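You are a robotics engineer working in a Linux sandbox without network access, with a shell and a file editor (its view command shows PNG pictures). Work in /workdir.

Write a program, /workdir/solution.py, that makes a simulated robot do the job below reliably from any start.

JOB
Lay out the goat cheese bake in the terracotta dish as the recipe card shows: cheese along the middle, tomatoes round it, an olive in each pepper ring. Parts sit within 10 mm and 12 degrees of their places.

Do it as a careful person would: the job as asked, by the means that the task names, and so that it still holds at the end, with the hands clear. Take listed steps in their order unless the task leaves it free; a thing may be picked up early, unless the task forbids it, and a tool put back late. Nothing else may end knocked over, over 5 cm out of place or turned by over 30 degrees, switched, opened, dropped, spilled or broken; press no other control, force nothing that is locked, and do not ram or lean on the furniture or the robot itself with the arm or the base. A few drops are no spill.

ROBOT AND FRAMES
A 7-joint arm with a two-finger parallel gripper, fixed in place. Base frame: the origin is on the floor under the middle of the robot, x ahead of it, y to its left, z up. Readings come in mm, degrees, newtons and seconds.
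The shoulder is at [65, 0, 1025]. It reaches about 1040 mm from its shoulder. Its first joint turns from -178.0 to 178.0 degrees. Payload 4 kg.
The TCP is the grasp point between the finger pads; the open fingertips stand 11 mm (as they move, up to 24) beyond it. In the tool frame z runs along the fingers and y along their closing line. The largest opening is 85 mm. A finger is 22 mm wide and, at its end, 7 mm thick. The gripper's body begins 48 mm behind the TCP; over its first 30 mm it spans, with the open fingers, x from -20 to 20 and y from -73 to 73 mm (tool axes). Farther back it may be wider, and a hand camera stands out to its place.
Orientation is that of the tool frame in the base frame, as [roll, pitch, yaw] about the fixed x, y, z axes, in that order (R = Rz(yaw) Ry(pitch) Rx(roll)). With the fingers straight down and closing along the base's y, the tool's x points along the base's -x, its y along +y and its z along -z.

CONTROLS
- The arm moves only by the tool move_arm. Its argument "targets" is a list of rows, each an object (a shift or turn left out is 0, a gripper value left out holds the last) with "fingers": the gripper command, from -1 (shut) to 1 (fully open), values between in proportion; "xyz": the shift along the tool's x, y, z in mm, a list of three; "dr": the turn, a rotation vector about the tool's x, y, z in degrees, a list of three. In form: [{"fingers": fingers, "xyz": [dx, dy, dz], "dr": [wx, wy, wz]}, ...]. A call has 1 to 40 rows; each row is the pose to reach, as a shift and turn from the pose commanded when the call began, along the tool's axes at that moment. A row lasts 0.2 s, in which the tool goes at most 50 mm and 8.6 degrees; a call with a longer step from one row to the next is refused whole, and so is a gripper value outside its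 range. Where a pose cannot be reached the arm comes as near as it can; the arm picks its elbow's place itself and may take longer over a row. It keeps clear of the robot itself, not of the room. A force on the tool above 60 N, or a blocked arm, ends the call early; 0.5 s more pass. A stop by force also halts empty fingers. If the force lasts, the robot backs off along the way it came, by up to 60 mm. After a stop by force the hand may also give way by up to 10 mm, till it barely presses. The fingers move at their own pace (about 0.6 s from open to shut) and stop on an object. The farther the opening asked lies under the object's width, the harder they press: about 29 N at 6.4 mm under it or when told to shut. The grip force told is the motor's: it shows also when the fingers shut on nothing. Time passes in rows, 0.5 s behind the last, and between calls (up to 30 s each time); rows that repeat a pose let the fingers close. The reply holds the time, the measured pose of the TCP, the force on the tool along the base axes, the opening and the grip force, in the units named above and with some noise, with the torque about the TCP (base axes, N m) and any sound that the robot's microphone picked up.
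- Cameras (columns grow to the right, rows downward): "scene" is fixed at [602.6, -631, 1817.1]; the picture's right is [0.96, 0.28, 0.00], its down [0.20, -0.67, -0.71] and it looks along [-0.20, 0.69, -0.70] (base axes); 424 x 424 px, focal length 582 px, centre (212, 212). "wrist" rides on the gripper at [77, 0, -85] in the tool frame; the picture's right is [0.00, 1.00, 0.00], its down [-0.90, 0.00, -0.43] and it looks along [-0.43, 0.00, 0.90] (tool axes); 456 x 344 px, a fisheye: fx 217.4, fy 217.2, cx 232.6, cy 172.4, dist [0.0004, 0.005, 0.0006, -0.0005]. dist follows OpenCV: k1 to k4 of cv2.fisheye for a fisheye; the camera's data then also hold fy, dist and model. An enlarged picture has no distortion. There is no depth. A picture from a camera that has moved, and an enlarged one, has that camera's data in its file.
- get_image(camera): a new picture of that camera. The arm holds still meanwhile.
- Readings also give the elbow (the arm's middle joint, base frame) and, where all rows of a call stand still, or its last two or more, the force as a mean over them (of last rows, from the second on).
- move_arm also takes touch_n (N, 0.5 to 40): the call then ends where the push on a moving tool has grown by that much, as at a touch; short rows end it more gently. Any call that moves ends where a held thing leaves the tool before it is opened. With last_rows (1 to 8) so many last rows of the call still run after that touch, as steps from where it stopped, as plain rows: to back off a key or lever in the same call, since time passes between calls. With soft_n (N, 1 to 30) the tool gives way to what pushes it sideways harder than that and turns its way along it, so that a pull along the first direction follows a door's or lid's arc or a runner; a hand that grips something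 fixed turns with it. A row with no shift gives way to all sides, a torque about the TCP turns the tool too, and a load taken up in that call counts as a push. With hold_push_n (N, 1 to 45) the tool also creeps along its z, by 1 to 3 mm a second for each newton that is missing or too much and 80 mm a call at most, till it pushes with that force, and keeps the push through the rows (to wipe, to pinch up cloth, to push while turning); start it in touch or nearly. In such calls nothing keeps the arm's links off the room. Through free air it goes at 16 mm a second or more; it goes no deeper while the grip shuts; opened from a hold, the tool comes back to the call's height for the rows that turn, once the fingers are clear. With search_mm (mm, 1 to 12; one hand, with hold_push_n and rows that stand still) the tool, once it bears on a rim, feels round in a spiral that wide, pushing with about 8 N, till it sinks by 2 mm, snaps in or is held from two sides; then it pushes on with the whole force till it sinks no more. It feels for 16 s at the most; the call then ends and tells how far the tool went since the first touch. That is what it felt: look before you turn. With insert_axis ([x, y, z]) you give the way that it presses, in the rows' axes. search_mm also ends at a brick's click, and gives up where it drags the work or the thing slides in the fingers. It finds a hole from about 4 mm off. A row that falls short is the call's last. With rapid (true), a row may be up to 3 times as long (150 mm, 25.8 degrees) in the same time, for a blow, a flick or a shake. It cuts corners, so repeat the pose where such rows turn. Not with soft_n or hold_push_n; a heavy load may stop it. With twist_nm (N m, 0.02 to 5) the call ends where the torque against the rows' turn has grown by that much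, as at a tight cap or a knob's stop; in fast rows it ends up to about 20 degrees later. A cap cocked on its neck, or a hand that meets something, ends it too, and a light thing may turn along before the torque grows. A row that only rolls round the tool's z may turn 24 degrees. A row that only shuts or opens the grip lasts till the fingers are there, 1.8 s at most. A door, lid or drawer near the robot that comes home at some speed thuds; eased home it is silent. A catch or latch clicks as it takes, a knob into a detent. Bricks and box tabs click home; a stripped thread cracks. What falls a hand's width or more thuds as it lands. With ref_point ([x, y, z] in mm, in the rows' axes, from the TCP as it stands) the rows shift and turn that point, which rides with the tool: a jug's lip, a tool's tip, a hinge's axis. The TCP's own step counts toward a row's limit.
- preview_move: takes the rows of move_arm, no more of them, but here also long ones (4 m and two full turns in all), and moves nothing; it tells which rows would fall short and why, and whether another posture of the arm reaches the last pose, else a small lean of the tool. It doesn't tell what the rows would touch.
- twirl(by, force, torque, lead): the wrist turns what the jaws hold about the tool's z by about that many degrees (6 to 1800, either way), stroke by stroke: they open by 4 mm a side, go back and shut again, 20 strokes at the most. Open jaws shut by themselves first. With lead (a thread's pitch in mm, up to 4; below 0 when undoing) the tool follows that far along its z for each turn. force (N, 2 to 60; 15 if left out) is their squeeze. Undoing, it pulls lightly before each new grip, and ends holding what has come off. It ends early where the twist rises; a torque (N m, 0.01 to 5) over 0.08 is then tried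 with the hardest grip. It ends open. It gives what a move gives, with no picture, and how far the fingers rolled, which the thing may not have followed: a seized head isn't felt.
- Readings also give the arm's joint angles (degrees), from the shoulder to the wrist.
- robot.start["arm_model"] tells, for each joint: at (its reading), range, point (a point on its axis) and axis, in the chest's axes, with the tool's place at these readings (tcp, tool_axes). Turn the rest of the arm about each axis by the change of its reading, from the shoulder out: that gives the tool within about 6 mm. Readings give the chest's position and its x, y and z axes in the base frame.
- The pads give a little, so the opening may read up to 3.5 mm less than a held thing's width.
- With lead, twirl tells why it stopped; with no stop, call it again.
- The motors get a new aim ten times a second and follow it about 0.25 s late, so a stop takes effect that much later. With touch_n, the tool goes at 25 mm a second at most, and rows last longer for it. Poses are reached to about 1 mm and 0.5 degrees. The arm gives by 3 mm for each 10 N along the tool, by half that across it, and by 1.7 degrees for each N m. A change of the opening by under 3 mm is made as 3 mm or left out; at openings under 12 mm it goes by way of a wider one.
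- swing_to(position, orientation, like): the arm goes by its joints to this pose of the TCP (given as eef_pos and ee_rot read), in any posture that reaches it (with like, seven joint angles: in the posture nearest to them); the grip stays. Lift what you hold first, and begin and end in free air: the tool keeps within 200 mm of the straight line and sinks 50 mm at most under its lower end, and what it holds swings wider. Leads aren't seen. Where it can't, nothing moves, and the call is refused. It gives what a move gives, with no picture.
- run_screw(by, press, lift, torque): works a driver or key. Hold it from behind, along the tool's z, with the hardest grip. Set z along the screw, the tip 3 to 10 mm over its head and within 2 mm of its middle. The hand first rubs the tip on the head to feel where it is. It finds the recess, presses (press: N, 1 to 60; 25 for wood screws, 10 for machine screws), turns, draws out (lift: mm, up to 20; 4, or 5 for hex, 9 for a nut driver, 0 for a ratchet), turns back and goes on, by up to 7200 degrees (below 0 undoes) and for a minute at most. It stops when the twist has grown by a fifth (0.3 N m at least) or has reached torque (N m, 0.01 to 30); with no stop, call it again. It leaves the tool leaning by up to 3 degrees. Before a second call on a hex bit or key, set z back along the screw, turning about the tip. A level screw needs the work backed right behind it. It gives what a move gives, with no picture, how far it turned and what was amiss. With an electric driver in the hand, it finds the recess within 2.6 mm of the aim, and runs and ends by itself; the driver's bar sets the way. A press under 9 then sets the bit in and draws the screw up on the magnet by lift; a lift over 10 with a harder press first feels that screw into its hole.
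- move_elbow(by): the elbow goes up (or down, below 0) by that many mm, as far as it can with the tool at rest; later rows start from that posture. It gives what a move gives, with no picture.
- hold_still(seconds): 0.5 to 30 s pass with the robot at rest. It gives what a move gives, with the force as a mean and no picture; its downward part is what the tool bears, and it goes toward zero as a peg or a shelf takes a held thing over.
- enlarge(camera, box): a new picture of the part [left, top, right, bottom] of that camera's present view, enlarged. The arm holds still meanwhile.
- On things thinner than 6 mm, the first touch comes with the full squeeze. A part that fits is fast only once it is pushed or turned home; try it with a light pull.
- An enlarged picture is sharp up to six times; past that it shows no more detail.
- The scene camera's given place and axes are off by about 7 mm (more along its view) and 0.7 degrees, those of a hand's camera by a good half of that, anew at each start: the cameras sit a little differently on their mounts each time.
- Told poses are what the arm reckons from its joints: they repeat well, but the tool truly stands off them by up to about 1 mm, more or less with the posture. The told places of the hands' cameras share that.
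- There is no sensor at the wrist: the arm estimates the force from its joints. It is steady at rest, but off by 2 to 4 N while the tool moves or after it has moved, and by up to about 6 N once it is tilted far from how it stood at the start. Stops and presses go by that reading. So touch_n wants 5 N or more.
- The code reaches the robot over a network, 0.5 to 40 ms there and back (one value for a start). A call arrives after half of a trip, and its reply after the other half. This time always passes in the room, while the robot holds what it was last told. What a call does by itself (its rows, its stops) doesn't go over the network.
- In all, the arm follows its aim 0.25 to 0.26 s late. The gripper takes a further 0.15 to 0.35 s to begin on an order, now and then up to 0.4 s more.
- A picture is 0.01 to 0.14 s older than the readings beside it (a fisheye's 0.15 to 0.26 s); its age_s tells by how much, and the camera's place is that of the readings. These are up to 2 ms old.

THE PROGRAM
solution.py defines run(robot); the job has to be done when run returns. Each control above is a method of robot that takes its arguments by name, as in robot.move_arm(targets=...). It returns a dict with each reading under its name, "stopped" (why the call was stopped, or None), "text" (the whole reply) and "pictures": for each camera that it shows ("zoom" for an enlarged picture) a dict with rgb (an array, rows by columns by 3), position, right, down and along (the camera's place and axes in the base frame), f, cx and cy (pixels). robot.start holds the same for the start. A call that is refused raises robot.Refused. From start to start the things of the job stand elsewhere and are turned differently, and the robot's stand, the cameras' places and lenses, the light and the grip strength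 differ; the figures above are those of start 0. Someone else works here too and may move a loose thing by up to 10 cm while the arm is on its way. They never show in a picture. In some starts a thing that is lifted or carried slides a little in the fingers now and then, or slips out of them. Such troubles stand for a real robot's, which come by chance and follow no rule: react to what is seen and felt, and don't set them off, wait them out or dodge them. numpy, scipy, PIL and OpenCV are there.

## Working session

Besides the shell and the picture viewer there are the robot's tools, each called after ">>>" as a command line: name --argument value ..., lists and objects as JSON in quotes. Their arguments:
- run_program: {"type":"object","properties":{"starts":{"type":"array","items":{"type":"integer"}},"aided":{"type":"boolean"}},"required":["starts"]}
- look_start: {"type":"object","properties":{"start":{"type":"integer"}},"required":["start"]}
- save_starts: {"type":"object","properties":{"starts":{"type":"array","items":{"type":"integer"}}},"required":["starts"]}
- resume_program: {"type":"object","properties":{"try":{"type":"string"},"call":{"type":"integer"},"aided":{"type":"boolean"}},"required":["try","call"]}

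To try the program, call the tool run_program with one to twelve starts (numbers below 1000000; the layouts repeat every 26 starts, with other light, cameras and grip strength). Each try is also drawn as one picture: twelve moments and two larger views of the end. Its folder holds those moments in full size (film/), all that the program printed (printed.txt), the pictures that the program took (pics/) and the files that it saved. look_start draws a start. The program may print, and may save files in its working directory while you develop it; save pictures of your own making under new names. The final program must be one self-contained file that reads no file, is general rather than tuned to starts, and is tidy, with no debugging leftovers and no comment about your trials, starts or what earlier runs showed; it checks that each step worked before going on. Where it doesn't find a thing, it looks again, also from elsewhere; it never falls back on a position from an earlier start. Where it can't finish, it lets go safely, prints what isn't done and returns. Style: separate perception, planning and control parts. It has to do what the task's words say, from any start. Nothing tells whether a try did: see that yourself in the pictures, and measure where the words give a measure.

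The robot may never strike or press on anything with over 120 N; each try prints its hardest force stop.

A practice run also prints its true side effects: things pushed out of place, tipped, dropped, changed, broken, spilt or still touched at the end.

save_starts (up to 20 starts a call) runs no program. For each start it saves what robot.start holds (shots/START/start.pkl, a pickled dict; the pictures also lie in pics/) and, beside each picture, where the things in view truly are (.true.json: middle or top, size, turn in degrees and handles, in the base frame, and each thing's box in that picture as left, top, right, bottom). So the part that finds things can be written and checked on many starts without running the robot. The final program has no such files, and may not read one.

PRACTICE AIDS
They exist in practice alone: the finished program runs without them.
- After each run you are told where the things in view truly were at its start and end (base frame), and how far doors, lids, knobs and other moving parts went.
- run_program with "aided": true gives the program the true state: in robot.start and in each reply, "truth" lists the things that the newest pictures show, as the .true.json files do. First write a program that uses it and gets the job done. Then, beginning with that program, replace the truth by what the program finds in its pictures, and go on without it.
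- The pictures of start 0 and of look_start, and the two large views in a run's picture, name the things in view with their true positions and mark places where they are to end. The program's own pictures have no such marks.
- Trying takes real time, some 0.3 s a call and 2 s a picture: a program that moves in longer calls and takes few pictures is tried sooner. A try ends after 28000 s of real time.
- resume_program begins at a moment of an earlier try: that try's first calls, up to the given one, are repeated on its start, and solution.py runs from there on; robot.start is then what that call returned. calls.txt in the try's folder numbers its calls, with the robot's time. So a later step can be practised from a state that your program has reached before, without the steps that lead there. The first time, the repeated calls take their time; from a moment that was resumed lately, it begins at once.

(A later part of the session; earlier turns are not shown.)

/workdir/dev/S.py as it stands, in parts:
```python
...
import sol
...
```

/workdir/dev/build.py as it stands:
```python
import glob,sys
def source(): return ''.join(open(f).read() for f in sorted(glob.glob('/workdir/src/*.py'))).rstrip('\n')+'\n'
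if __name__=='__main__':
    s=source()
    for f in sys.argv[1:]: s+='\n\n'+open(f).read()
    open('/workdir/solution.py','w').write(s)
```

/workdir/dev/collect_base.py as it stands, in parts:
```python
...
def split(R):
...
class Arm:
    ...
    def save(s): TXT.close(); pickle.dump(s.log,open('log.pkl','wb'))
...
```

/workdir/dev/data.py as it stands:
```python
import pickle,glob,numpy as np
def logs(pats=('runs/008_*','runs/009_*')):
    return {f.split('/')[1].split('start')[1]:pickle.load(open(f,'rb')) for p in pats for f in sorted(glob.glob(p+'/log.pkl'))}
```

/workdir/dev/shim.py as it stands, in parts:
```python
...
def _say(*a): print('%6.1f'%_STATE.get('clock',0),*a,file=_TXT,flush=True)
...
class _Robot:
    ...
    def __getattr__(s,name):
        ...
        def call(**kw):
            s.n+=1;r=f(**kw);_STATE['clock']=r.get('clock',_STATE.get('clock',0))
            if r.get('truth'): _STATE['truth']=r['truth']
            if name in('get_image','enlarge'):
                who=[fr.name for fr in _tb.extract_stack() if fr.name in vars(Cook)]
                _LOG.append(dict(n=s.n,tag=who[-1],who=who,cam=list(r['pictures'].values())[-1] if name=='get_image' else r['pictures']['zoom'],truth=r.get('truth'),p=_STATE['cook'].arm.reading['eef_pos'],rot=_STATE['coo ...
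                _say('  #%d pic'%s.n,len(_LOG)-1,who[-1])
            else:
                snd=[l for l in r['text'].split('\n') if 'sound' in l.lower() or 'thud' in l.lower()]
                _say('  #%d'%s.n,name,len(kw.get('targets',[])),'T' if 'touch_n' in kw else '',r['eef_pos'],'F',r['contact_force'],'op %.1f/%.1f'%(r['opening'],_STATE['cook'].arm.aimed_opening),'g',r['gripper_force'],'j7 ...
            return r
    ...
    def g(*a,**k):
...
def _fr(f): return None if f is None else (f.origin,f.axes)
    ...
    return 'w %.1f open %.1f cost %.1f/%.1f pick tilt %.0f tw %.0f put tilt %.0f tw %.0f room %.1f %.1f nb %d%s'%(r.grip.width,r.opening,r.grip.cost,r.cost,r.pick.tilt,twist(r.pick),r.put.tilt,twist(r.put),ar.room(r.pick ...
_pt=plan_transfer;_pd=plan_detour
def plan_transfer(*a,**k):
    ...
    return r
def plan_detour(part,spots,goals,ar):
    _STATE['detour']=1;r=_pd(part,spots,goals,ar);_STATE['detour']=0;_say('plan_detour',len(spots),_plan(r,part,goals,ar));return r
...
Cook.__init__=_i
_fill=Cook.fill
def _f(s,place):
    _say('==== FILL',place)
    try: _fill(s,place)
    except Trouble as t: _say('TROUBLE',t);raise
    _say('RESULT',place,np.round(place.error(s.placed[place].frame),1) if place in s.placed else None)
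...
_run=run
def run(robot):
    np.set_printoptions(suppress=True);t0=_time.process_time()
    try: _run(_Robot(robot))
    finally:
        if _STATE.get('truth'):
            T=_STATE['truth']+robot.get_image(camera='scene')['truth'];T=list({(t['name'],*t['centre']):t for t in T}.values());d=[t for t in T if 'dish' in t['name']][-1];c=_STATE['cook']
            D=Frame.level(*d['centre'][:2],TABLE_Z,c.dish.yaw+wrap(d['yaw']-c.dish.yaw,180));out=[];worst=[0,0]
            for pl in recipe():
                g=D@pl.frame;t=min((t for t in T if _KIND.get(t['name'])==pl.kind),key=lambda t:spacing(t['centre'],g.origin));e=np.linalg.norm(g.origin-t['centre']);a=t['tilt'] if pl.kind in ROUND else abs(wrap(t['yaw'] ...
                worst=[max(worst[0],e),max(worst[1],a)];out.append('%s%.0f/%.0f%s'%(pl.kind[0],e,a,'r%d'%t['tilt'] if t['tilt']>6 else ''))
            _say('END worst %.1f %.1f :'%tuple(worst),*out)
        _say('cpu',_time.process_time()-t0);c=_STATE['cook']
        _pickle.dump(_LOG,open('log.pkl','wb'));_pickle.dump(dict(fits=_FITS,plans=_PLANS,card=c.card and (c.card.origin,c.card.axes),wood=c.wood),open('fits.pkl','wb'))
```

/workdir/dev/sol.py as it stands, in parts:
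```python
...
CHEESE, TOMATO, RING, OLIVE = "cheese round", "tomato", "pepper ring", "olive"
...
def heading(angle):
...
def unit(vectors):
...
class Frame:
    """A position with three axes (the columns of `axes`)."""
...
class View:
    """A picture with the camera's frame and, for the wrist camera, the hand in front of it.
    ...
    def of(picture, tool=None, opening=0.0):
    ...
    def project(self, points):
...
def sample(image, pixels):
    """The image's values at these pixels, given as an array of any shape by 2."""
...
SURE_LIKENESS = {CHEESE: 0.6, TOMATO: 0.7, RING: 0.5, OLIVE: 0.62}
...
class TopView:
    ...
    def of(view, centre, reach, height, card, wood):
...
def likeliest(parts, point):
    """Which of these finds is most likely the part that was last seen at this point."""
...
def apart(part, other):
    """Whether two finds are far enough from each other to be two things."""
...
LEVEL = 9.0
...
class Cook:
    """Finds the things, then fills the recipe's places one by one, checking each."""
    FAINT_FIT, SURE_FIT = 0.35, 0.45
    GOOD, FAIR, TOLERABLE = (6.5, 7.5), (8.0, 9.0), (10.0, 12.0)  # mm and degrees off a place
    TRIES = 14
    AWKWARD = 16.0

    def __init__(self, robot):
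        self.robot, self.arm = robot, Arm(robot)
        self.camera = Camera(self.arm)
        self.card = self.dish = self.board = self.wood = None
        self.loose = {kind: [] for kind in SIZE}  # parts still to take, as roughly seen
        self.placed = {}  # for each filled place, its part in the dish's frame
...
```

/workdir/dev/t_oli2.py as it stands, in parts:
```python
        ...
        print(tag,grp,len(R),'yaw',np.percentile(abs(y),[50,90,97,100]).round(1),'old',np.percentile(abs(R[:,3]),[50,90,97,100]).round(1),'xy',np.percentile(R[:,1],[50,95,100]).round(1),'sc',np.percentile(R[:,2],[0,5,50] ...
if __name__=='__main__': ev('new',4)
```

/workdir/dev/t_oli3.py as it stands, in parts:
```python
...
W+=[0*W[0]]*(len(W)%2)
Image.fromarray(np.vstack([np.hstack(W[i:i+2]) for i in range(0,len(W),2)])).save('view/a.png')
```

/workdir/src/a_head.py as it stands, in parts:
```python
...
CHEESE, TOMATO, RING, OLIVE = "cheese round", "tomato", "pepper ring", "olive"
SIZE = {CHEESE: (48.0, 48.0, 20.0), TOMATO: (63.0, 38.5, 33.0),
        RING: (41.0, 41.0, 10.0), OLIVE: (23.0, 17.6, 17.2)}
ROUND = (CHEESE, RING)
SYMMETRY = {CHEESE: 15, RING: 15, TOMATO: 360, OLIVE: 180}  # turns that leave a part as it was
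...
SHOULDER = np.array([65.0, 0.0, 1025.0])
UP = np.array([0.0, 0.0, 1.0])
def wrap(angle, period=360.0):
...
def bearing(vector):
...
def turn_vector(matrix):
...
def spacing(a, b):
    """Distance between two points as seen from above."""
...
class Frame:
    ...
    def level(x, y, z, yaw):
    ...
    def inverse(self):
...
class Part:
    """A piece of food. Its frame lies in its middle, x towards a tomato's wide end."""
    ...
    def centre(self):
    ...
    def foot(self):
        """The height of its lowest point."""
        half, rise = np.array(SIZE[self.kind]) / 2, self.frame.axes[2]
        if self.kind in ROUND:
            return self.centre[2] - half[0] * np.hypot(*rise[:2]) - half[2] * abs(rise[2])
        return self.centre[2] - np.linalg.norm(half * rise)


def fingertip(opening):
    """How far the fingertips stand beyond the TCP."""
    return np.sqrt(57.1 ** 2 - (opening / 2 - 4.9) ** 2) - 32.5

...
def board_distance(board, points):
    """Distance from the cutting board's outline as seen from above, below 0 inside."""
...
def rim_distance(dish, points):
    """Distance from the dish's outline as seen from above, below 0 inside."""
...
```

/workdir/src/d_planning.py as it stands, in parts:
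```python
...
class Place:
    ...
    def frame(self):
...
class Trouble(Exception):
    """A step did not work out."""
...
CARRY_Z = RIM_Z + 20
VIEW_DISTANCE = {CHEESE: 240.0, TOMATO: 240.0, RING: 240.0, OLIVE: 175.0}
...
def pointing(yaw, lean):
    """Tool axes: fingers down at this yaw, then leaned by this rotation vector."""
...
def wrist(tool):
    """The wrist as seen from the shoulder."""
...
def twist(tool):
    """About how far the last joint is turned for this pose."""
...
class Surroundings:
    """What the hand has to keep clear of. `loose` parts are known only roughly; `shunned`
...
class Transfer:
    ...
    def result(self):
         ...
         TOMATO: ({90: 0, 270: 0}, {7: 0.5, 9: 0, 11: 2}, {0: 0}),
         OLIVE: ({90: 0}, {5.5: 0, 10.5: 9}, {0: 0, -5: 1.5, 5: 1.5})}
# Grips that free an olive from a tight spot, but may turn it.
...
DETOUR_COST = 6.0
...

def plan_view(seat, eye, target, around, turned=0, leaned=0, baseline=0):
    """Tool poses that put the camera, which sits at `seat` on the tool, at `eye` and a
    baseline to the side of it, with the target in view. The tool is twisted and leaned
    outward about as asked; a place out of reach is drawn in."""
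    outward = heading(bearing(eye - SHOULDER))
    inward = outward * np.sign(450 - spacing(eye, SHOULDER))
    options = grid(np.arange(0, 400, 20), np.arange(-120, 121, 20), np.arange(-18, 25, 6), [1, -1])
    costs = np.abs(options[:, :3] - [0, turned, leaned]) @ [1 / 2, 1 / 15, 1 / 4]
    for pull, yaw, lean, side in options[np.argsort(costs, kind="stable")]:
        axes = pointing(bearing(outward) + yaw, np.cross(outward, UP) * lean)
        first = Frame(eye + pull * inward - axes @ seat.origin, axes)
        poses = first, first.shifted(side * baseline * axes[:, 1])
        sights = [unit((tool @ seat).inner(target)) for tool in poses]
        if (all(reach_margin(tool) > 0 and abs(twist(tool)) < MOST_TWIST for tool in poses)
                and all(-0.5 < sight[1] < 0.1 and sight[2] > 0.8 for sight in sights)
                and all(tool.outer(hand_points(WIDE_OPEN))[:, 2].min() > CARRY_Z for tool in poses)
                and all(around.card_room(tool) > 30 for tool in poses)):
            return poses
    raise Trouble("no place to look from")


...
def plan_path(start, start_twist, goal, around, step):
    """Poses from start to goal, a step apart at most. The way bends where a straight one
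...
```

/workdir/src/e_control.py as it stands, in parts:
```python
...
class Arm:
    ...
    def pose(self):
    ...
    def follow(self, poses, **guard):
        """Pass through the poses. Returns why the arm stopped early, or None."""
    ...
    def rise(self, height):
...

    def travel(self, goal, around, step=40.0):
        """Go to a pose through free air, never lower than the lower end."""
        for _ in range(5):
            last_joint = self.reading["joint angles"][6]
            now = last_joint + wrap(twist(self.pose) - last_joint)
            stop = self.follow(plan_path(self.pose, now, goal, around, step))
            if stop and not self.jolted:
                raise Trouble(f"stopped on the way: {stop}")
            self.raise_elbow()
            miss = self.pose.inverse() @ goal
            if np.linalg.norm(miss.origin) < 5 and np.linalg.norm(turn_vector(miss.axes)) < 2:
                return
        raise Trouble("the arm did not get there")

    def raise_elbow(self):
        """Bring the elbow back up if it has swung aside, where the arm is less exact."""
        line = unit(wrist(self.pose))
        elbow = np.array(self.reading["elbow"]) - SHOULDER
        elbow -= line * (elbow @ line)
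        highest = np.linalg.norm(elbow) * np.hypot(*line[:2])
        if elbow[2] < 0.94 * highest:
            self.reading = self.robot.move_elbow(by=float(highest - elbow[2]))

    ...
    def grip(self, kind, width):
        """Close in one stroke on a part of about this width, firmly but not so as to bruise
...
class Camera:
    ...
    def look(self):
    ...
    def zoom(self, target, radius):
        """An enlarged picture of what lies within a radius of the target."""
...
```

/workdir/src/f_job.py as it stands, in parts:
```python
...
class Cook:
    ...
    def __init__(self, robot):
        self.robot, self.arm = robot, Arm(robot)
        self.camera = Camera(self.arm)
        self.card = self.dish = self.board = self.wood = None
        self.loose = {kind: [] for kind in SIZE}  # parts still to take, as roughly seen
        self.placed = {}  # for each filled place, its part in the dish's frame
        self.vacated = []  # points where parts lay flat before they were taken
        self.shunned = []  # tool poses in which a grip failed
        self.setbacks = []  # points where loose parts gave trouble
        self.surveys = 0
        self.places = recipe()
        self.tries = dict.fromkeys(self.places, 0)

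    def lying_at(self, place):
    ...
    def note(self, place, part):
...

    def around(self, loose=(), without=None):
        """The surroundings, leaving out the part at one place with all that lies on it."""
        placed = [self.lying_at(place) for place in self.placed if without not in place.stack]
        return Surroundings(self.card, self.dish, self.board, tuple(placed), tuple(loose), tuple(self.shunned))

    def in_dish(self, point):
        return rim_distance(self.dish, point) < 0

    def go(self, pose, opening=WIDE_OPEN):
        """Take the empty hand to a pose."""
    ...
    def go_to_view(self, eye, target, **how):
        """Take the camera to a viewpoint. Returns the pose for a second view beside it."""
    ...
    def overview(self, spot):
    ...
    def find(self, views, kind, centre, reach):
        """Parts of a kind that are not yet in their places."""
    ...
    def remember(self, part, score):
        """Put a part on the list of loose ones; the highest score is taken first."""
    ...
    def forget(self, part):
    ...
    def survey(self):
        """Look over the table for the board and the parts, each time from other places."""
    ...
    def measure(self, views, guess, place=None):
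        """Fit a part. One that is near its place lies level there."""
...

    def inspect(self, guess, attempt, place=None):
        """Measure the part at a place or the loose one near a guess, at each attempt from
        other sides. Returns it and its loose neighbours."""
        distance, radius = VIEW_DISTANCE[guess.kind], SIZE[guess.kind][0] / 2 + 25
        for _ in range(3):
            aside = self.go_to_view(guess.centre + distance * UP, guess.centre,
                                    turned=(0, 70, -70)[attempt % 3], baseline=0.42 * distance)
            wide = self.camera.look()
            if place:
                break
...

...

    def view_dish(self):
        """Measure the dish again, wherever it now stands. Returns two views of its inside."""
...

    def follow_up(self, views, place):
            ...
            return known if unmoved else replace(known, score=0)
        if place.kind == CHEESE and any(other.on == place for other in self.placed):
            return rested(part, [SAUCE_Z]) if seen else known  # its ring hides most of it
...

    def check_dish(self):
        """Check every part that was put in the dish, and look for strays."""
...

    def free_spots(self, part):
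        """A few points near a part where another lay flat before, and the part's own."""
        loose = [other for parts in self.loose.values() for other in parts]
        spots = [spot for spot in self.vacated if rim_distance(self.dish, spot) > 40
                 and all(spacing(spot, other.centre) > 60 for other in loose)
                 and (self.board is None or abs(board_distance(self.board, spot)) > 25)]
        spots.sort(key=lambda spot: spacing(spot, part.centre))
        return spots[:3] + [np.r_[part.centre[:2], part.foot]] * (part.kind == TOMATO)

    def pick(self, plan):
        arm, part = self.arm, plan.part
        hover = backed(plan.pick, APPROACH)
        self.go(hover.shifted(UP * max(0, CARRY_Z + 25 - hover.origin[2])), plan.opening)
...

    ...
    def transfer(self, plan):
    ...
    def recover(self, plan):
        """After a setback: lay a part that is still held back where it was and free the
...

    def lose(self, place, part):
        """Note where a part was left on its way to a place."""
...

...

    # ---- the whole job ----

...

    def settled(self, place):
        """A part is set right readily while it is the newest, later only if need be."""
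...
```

```bash
cd /workdir; cat > dev/t_roll.py <<'E'
from S import *
from PIL import Image
import glob
def load(pat):
    G={}
    for f in sorted(glob.glob(pat+'/ol.pkl')):
        for e in pickle.load(open(f,'rb')):
            e['v']=replace(View.of(e['pic']),eye=Frame(*e['eye']));G.setdefault((f.split('/')[1],*e['t']['centre']),[]).append(e)
    return G
def facing(v,t,R=7,h=13):
    X=np.array(t['centre']);w=unit(v.eye.origin-X);a=heading(t['yaw']);a=unit(a-w*(a@w));b=np.cross(w,a)
    x,y=np.meshgrid(np.arange(-15,15,1/R),np.arange(h,-h,-1/R))
    return ((sample(v.picture['rgb'],v.project(X+x[...,None]*a+y[...,None]*b))/255)**.55*255).astype(np.uint8)
if __name__=='__main__':
    rows=[]
    for k,E in load('runs/033_*').items():
        if E[0]['t']['tilt']==0 and k[0][-1]!='2': continue
        row=[]
        for key in [(45,90),(25,90),(0,0),(25,270),(45,270),(45,0),(45,180)]:
            e=[e for e in E if (e['tilt'],e['az'])==key]
            im=facing(e[0]['v'],e[0]['t']) if e else np.zeros((182,210,3),np.uint8)
            cv2.putText(im,'t%d %s'%(E[0]['t']['tilt'],key),(2,12),0,.45,(255,0,0),1);row.append(im)
        rows.append(np.hstack(row))
    print(E[0]['pic']['rgb'].shape,E[0]['pic']['f'])
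    Image.fromarray(np.vstack(rows)).save('view/a.png')
E
python3 dev/t_roll.py
```

```text
(456, 456, 3) 1404.5
```

View /workdir/view/a.png

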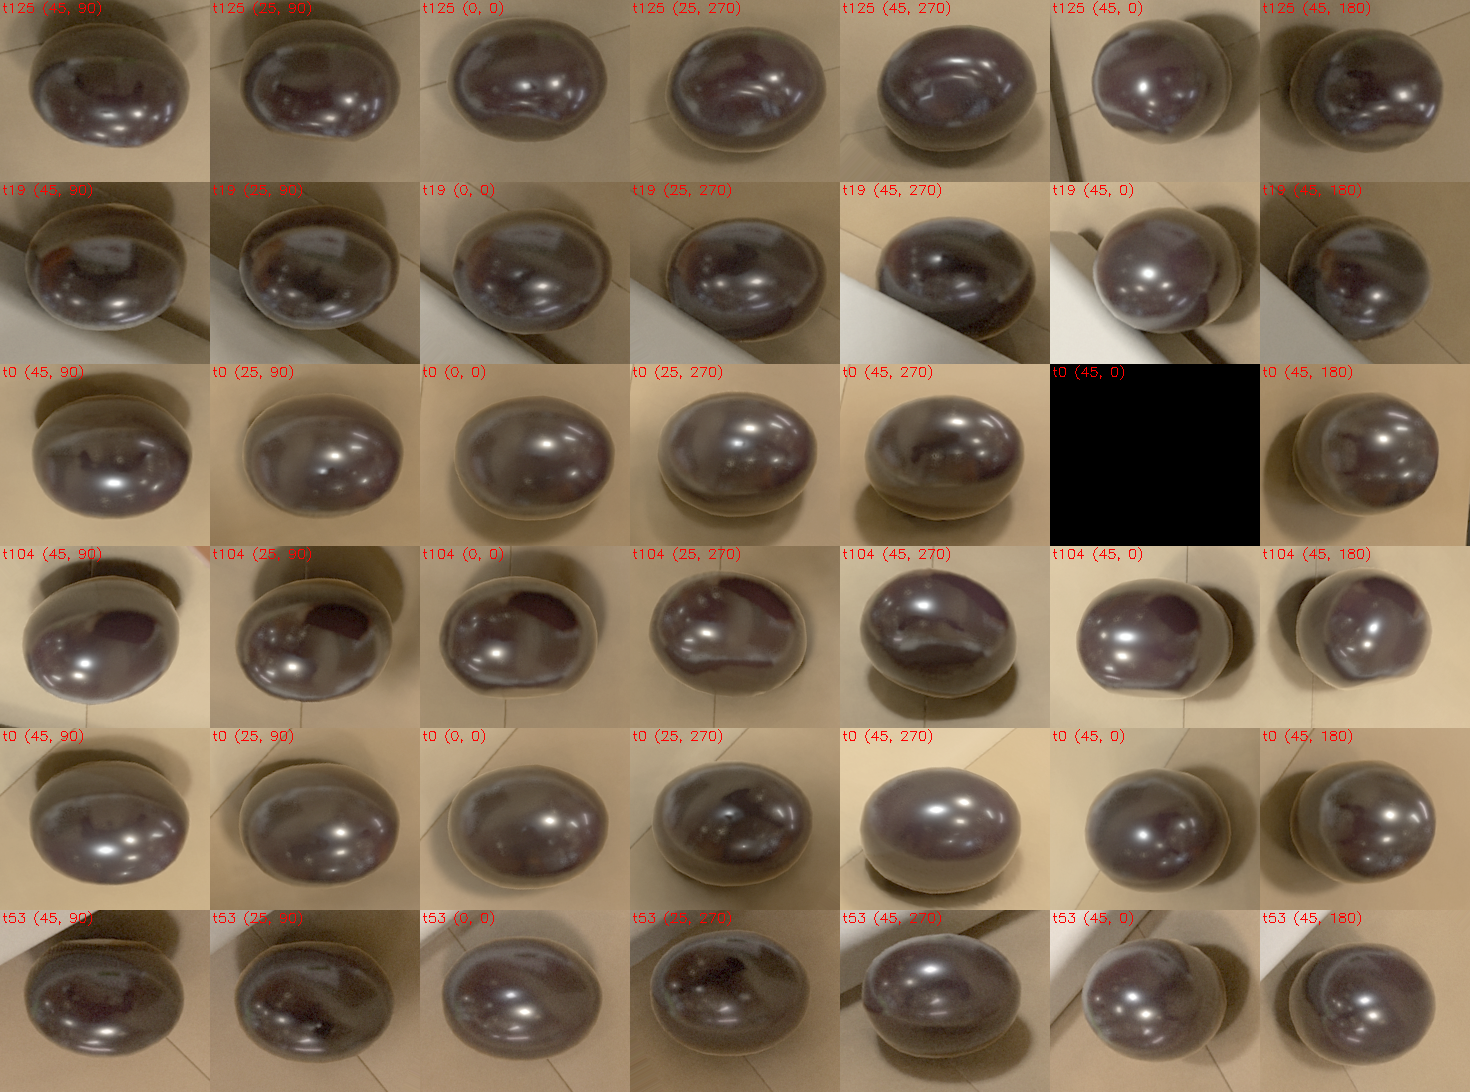

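```bash
cd /workdir; cp -r src dev/src_v2; python3 - <<'E'
def sub(f,old,new):
    s=open(f).read();assert s.count(old)==1,(f,old,s.count(old));open(f,'w').write(s.replace(old,new))
def between(f,a,b,new):
    s=open(f).read();i=s.index(a);j=s.index(b,i);open(f,'w').write(s[:i]+new+s[j:])
P='src/d_planning.py';C='src/e_control.py';J='src/f_job.py'
sub(P,"{5.5: 0, 10.5: 9}","{5.5: 0}")
between(P,"def plan_detour","def plan_view",'''def resting_frames(kind, spots):
    """The frames in which a part may be laid on these spots."""
    yaws = [0] if kind in ROUND else range(0, SYMMETRY[kind], 45)
    return [Frame.level(*spot + UP * SIZE[kind][2] / 2, yaw) for spot in spots for yaw in yaws]


def plan_parking(part, spots, around):
    """The best way to lay a part on one of these free spots."""
    stops = [(stop, 0) for stop in resting_frames(part.kind, spots)]
    return plan_transfer(part, stops, around, skew=True)


def plan_detour(part, spots, goals, around):
    """The best way to lay a part on one of these free spots, so turned that it can be
    taken anew from there to a goal. The plan's cost covers both legs."""
    stops = [(stop, DETOUR_COST + plan_transfer(Part(part.kind, stop), goals, around).cost)
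             for stop in resting_frames(part.kind, spots)]
    return plan_transfer(part, sorted(stops, key=itemgetter(1)), around, skew=True)


''')
between(C,"    def travel(","    def raise_elbow",'''    def head_for(self, goal, around, step):
        last_joint = self.reading["joint angles"][6]
        now = last_joint + wrap(twist(self.pose) - last_joint)
        stop = self.follow(plan_path(self.pose, now, goal, around, step))
        if stop and not self.jolted:
            raise Trouble(f"stopped on the way: {stop}")

    def travel(self, goal, around, step=40.0):
        """Go to a pose through free air, never lower than the lower end."""
        for _ in range(5):
            self.head_for(goal, around, step)
            self.turn_shoulder_back(around)
            self.raise_elbow()
            miss = self.pose.inverse() @ goal
            if np.linalg.norm(miss.origin) < 5 and np.linalg.norm(turn_vector(miss.axes)) < 2:
                return
        raise Trouble("the arm did not get there")

    def turn_shoulder_back(self, around):
        """When the elbow passes over the shoulder, the first joint may spin half round and
        would then soon meet its end. Swing it back, high above everything."""
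        side = bearing(wrist(self.pose))
        elbow_ahead = (np.array(self.reading["elbow"]) - SHOULDER) @ heading(side)
        if elbow_ahead < 80 or self.reading["joint angles"][1] > 0:
            return
        self.rise(CARRY_Z + 100)
        self.head_for(Frame(SHOULDER + 430 * heading(side) + 75 * UP, pointing(side, 0 * UP)), around, 30)
        if self.pose.origin[2] > SHOULDER[2] + 50:
            with suppress(self.robot.Refused):
                self.reading = self.robot.swing_to(
                    position=self.reading["eef_pos"], orientation=self.reading["ee_rot"],
                    like=[float(side), 20, 0, 90, 0, 75, 0])

''')
sub(J,"self.vacated = []  # points where parts lay flat before they were taken","self.vacated = []  # parts as they lay flat before they were taken")
between(J,"    def around(","    def in_dish",'''    def around(self, loose=(), without=()):
        """The surroundings, leaving out the parts at some places."""
        placed = tuple(self.lying_at(place) for place in self.placed if place not in without)
        return Surroundings(self.card, self.dish, self.board, placed, tuple(loose), tuple(self.shunned))

    def pile(self, place):
        """The filled ones of this place and those on it, in the order to empty them in."""
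        pile = [other for other in self.places if other in self.placed and place in other.stack]
        return sorted(pile, key=lambda other: other.kind == CHEESE)

''')
between(J,"    def inspect(","    def view_dish",'''    def spot(self, view, guess):
        """Find a loose part again in a new view; it may have been moved."""
        near = self.find([view], guess.kind, guess.centre, 150)
        if not near:
            raise Trouble(f"no {guess.kind} lies where one was seen")
        return likeliest(near, guess.centre)

    def inspect(self, guess, attempt, place=None):
        """Measure the part at a place or the loose one near a guess, at each attempt from
        other sides. Returns it and its loose neighbours."""
        distance, radius = VIEW_DISTANCE[guess.kind], SIZE[guess.kind][0] / 2 + 25
        for _ in range(3):
            aside = self.go_to_view(guess.centre + distance * UP, guess.centre,
                                    turned=(0, 70, -70)[attempt % 3], baseline=0.42 * distance)
            wide = self.camera.look()
            before, guess = guess, guess if place else self.spot(wide, guess)
            if spacing(guess.centre, before.centre) < 15:
                break
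        views = [self.camera.zoom(guess.centre, radius)]
        self.go(aside)
        views.append(self.camera.zoom(guess.centre, radius))
        part = self.measure(views, guess, place)
        if part.score < self.SURE_FIT:
            raise Trouble(f"the {guess.kind} could not be made out")
        neighbours = [other for kind in SIZE for other in self.find([wide], kind, part.centre, 130)
                      if other.score > SURE_LIKENESS[kind] and apart(part, other)]
        return part, neighbours

    def setbacks_with(self, part):
        return sum(spacing(point, part.centre) < 25 for point in self.setbacks)

    def credible(self, part):
        return part.score > SURE_LIKENESS[part.kind] and self.setbacks_with(part) < 4

    def is_stray(self, part):
        return self.credible(part) and self.in_dish(part.centre)

    def locate(self, kind):
        """Measure a loose part of this kind: a stray in the dish if there is one, else the
        likeliest, sparing those that gave trouble."""
        if not any(map(self.credible, self.loose[kind])):
            self.survey()
        if not self.loose[kind]:
            raise Trouble(f"no {kind} was found")
        guess = max(self.loose[kind], key=lambda part: (
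            self.is_stray(part), self.credible(part), part.score - self.setbacks_with(part) / 2))
        self.forget(guess)
        try:
            # From the side, something tall may look like a part: see it from high above first.
            doubtful = guess.score < SURE_LIKENESS[kind] + 0.08
            seen = self.spot(self.overview(guess.centre), guess) if doubtful else guess
            part, neighbours = self.inspect(seen, self.setbacks_with(guess))
        except Trouble:
            self.setbacks.append(guess.centre)
            raise
        self.forget(part)
        return part, neighbours

    def verify(self, place):
        """Measure the part at a place from near by. If it is not there, it counts as loose."""
        known = self.lying_at(place)
        for attempt in range(2):
            with suppress(Trouble):
                part, neighbours = self.inspect(known, attempt, place)
                self.note(place, part)
                return part, neighbours
        del self.placed[place]
        self.remember(known, 2)
        raise Trouble(f"the {place} is not there")

''')
sub(J,"if place.kind == CHEESE and any(other.on == place for other in self.placed):","if place.kind == CHEESE and len(self.pile(place)) > 1:")
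between(J,"    def free_spots","    def pick(",'''    def free_spots(self, part):
        """A few points near a part where another of its sort lay flat before."""
        loose = [other for parts in self.loose.values() for other in parts]
        spots = [other.underside for other in self.vacated if (other.kind == TOMATO) == (part.kind == TOMATO)]
        spots = [spot for spot in spots if rim_distance(self.dish, spot) > 40
                 and all(spacing(spot, other.centre) > 60 for other in loose)
                 and (self.board is None or abs(board_distance(self.board, spot)) > 25)]
        if part.kind == TOMATO and not self.in_dish(part.centre):
            spots.append(part.underside)
        return sorted(spots, key=lambda spot: spacing(spot, part.centre))[:4]

''')
sub('src/a_head.py','''        return self.centre[2] - np.linalg.norm(half * rise)
''','''        return self.centre[2] - np.linalg.norm(half * rise)

    @property
    def underside(self):
        return np.r_[self.centre[:2], self.foot]
''')
between(J,"    def lose(","    # ---- the whole job",'''    def lose(self, part, place):
        """Note where a part was left that did not get where it should."""
        home = place and (self.dish @ place.frame).origin
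        if place and spacing(part.centre, home) < 22:
            self.note(place, Part(part.kind, Frame.level(*part.centre[:2], home[2], part.frame.yaw)))
        else:
            self.remember(part, 1.5)
            self.setbacks.append(part.centre)

    def carry_out(self, plan, place):
        """Move a part to or from a place, or a stray out of the dish if the place is None."""
        self.placed.pop(place, None)
        try:
            self.transfer(plan)
        except Trouble:
            self.lose(self.recover(plan), place)
            raise
        if self.in_dish(plan.result.centre):
            self.note(place, plan.result)
        else:
            self.remember(plan.result, 2)
        if self.in_dish(plan.result.centre) and not self.in_dish(plan.part.centre):
            self.vacated += [plan.part] * int(plan.part.frame.tilt < LEVEL)

    def park(self, part, neighbours, place=None):
        """Lay a part from the dish back on the table."""
        plan = plan_parking(part, self.free_spots(part), self.around(neighbours, [place]))
        if plan.cost == np.inf:
            self.lose(part, place)
            raise Trouble(f"no room to take the {part.kind} out")
        self.carry_out(plan, place)

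    def clear(self, place):
        """Empty a place and those on it, to be filled again in their order."""
        for other in self.pile(place):
            self.park(*self.verify(other), other)

    def obstacle(self, part, neighbours, own):
        """The place that is easiest to clear so that the fingers can get at a part, or None."""
        distances = {place: np.linalg.norm(self.lying_at(place).centre - part.centre)
                     for place in self.placed if place != own}
        near = [place for place, distance in distances.items() if distance < 70]
        for place in sorted(near, key=lambda place: distances[place] + 30 * len(self.pile(place))):
            around = self.around(neighbours, [own, *self.pile(place)])
            if plan_parking(part, self.free_spots(part), around).cost < np.inf:
                return place
        return None

    def bring(self, part, neighbours, place):
        """Take a part to its place; where that is awkward, to a better spot for a new grip."""
        goals, around = self.goals(place), self.around(neighbours, [place])
        plan = plan_transfer(part, goals, around)
        if plan.cost > self.AWKWARD:
            detour = plan_detour(part, self.free_spots(part), goals, around)
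            plan = detour if detour.cost < plan.cost else plan
        if plan.cost < np.inf:
            return self.carry_out(plan, place)
        if place not in self.placed:
            self.lose(part, place)
        obstacle = self.obstacle(part, neighbours, place)
        if obstacle is None:
            raise Trouble(f"no room or reach to move the {part.kind}")
        self.clear(obstacle)

    def fill(self, place):
        """Take the next step towards having a part lie well in this place."""
        if place in self.placed:
            part, neighbours = self.verify(place)
            if self.settled(place):
                return
        strays = [kind for kind in SIZE if kind != place.kind and any(map(self.is_stray, self.loose[kind]))]
        if any(other != place for other in self.pile(place)):
            self.clear(place)
        elif place in self.placed:
            self.bring(part, neighbours, place)
        elif strays:
            self.park(*self.locate(strays[0]))
        else:
            self.bring(*self.locate(place.kind), place)
        self.check_dish()

''')
S='dev/shim.py'
sub(S,"'j7',r['joint angles'][6],","'j7',','.join('%d'%r['joint angles'][k] for k in (0,1,2,6)),")
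sub(S,"_pt=plan_transfer;","_pt=plan_transfer;_STATE['t0']=0;")
E
python3 dev/build.py dev/shim.py; python3 -c "import solution"
```

```text
(no output)
```

```bash
cd /workdir; cat > dev/ed.py <<'E'
def sub(f,old,new):
    s=open(f).read();assert s.count(old)==1,(f,old,s.count(old));open(f,'w').write(s.replace(old,new))
def between(f,a,b,new):
    s=open(f).read();i=s.index(a);j=s.index(b,i);open(f,'w').write(s[:i]+new+s[j:])
H,R,F,P,C,J=['/workdir/src/%s.py'%n for n in ('a_head','b_perception','c_fitting','d_planning','e_control','f_job')];S='/workdir/dev/shim.py'
E
cd dev; python3 - <<'E'
from ed import *
between(J,"        if self.in_dish(plan.result.centre):\n","    def park(",'''        if not self.in_dish(plan.result.centre):
            return self.remember(plan.result, 2)
        self.note(place, plan.result)
        if plan.part.frame.tilt < LEVEL and not self.in_dish(plan.part.centre):
            self.vacated.append(plan.part)

''')
sub(J,"TRIES = 14","TRIES = 20")
sub(S,"_STATE['t0']=0;","")
sub(S,"    _say('==== FILL',place)\n","""    _say('==== FILL',place,'after call',s.robot.n);_SNAP[s.robot.n]=_snap(s)
""")
sub(S,"_fill=Cook.fill\n","""_fill=Cook.fill;_SNAP={}
def _snap(c):
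    pp=lambda p:(p.kind,_fr(p.frame),p.score)
    return dict(card=_fr(c.card),dish=_fr(c.dish),board=_fr(c.board),wood=c.wood,loose={k:[pp(p) for p in v] for k,v in c.loose.items()},placed={c.places.index(k):pp(p) for k,p in c.placed.items()},vacated=[pp(p) for p in c.vacated],mount=_fr(c.camera.mount),tries=list(c.tries.values()))
def _restore(c,d):
    fr=lambda f:f and Frame(*f);pp=lambda p:Part(p[0],fr(p[1]),p[2])
    c.card,c.dish,c.board,c.wood=fr(d['card']),fr(d['dish']),fr(d['board']),d['wood'];c.camera.mount=fr(d['mount'])
    c.loose={k:[pp(p) for p in v] for k,v in d['loose'].items()};c.placed={c.places[k]:pp(p) for k,p in d['placed'].items()};c.vacated=[pp(p) for p in d['vacated']]
def _resume(folder,call):
    def prepare(c): _restore(c,_pickle.load(open('/workdir/runs/%s/snap.pkl'%folder,'rb'))[call])
    Cook.prepare=prepare;_STATE['resume']=1
""")
sub(S,"    try: _run(_Robot(robot))\n","""    rb=_Robot(robot)
    if _STATE.get('resume'): rb.start=robot.get_image(camera='wrist')|robot.hold_still(seconds=.5)|{'pictures':robot.get_image(camera='wrist')['pictures']}
    try: _run(rb)
""")
sub(S,"_pickle.dump(_LOG,open('log.pkl','wb'));","_pickle.dump(_SNAP,open('snap.pkl','wb'));_pickle.dump(_LOG,open('log.pkl','wb'));")
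E
cd ..; cat > dev/fault1.py <<'E'
# the first two olives go in turned; the third is dropped into a gap
_goals=Cook.goals;_N=[0]
_GAPS={0:(-30,17),1:(28,-24),2:(108,5),3:(-33,-48),4:(-102,18),5:(38,40)}
def _g(s,place):
    G=_goals(s,place)
    if place.kind!=OLIVE or s.tries[place]>1: return G
    if place.x==-60: return [(g@Frame.level(0,0,0,25),c) for g,c in G]
    if place.x==60:
        k=int(abs(s.card.yaw)*10)%6;_say('GAP',_GAPS[k]);return [(s.dish@Frame.level(*_GAPS[k],z,20),z/10) for z in (40,46,52)]
    return G
Cook.goals=_g
_note=Cook.note
def _n(s,place,part):
    if place.kind==OLIVE and place.x==60 and s.tries[place]==1 and part.score==0 and not _N[0]: _N[0]=1;part=Part(OLIVE,s.dish@place.frame)
    _note(s,place,part)
Cook.note=_n
E
python3 dev/build.py dev/shim.py dev/fault1.py; python3 -c "import solution"; rm trace.txt
```

```text
(no output)
```

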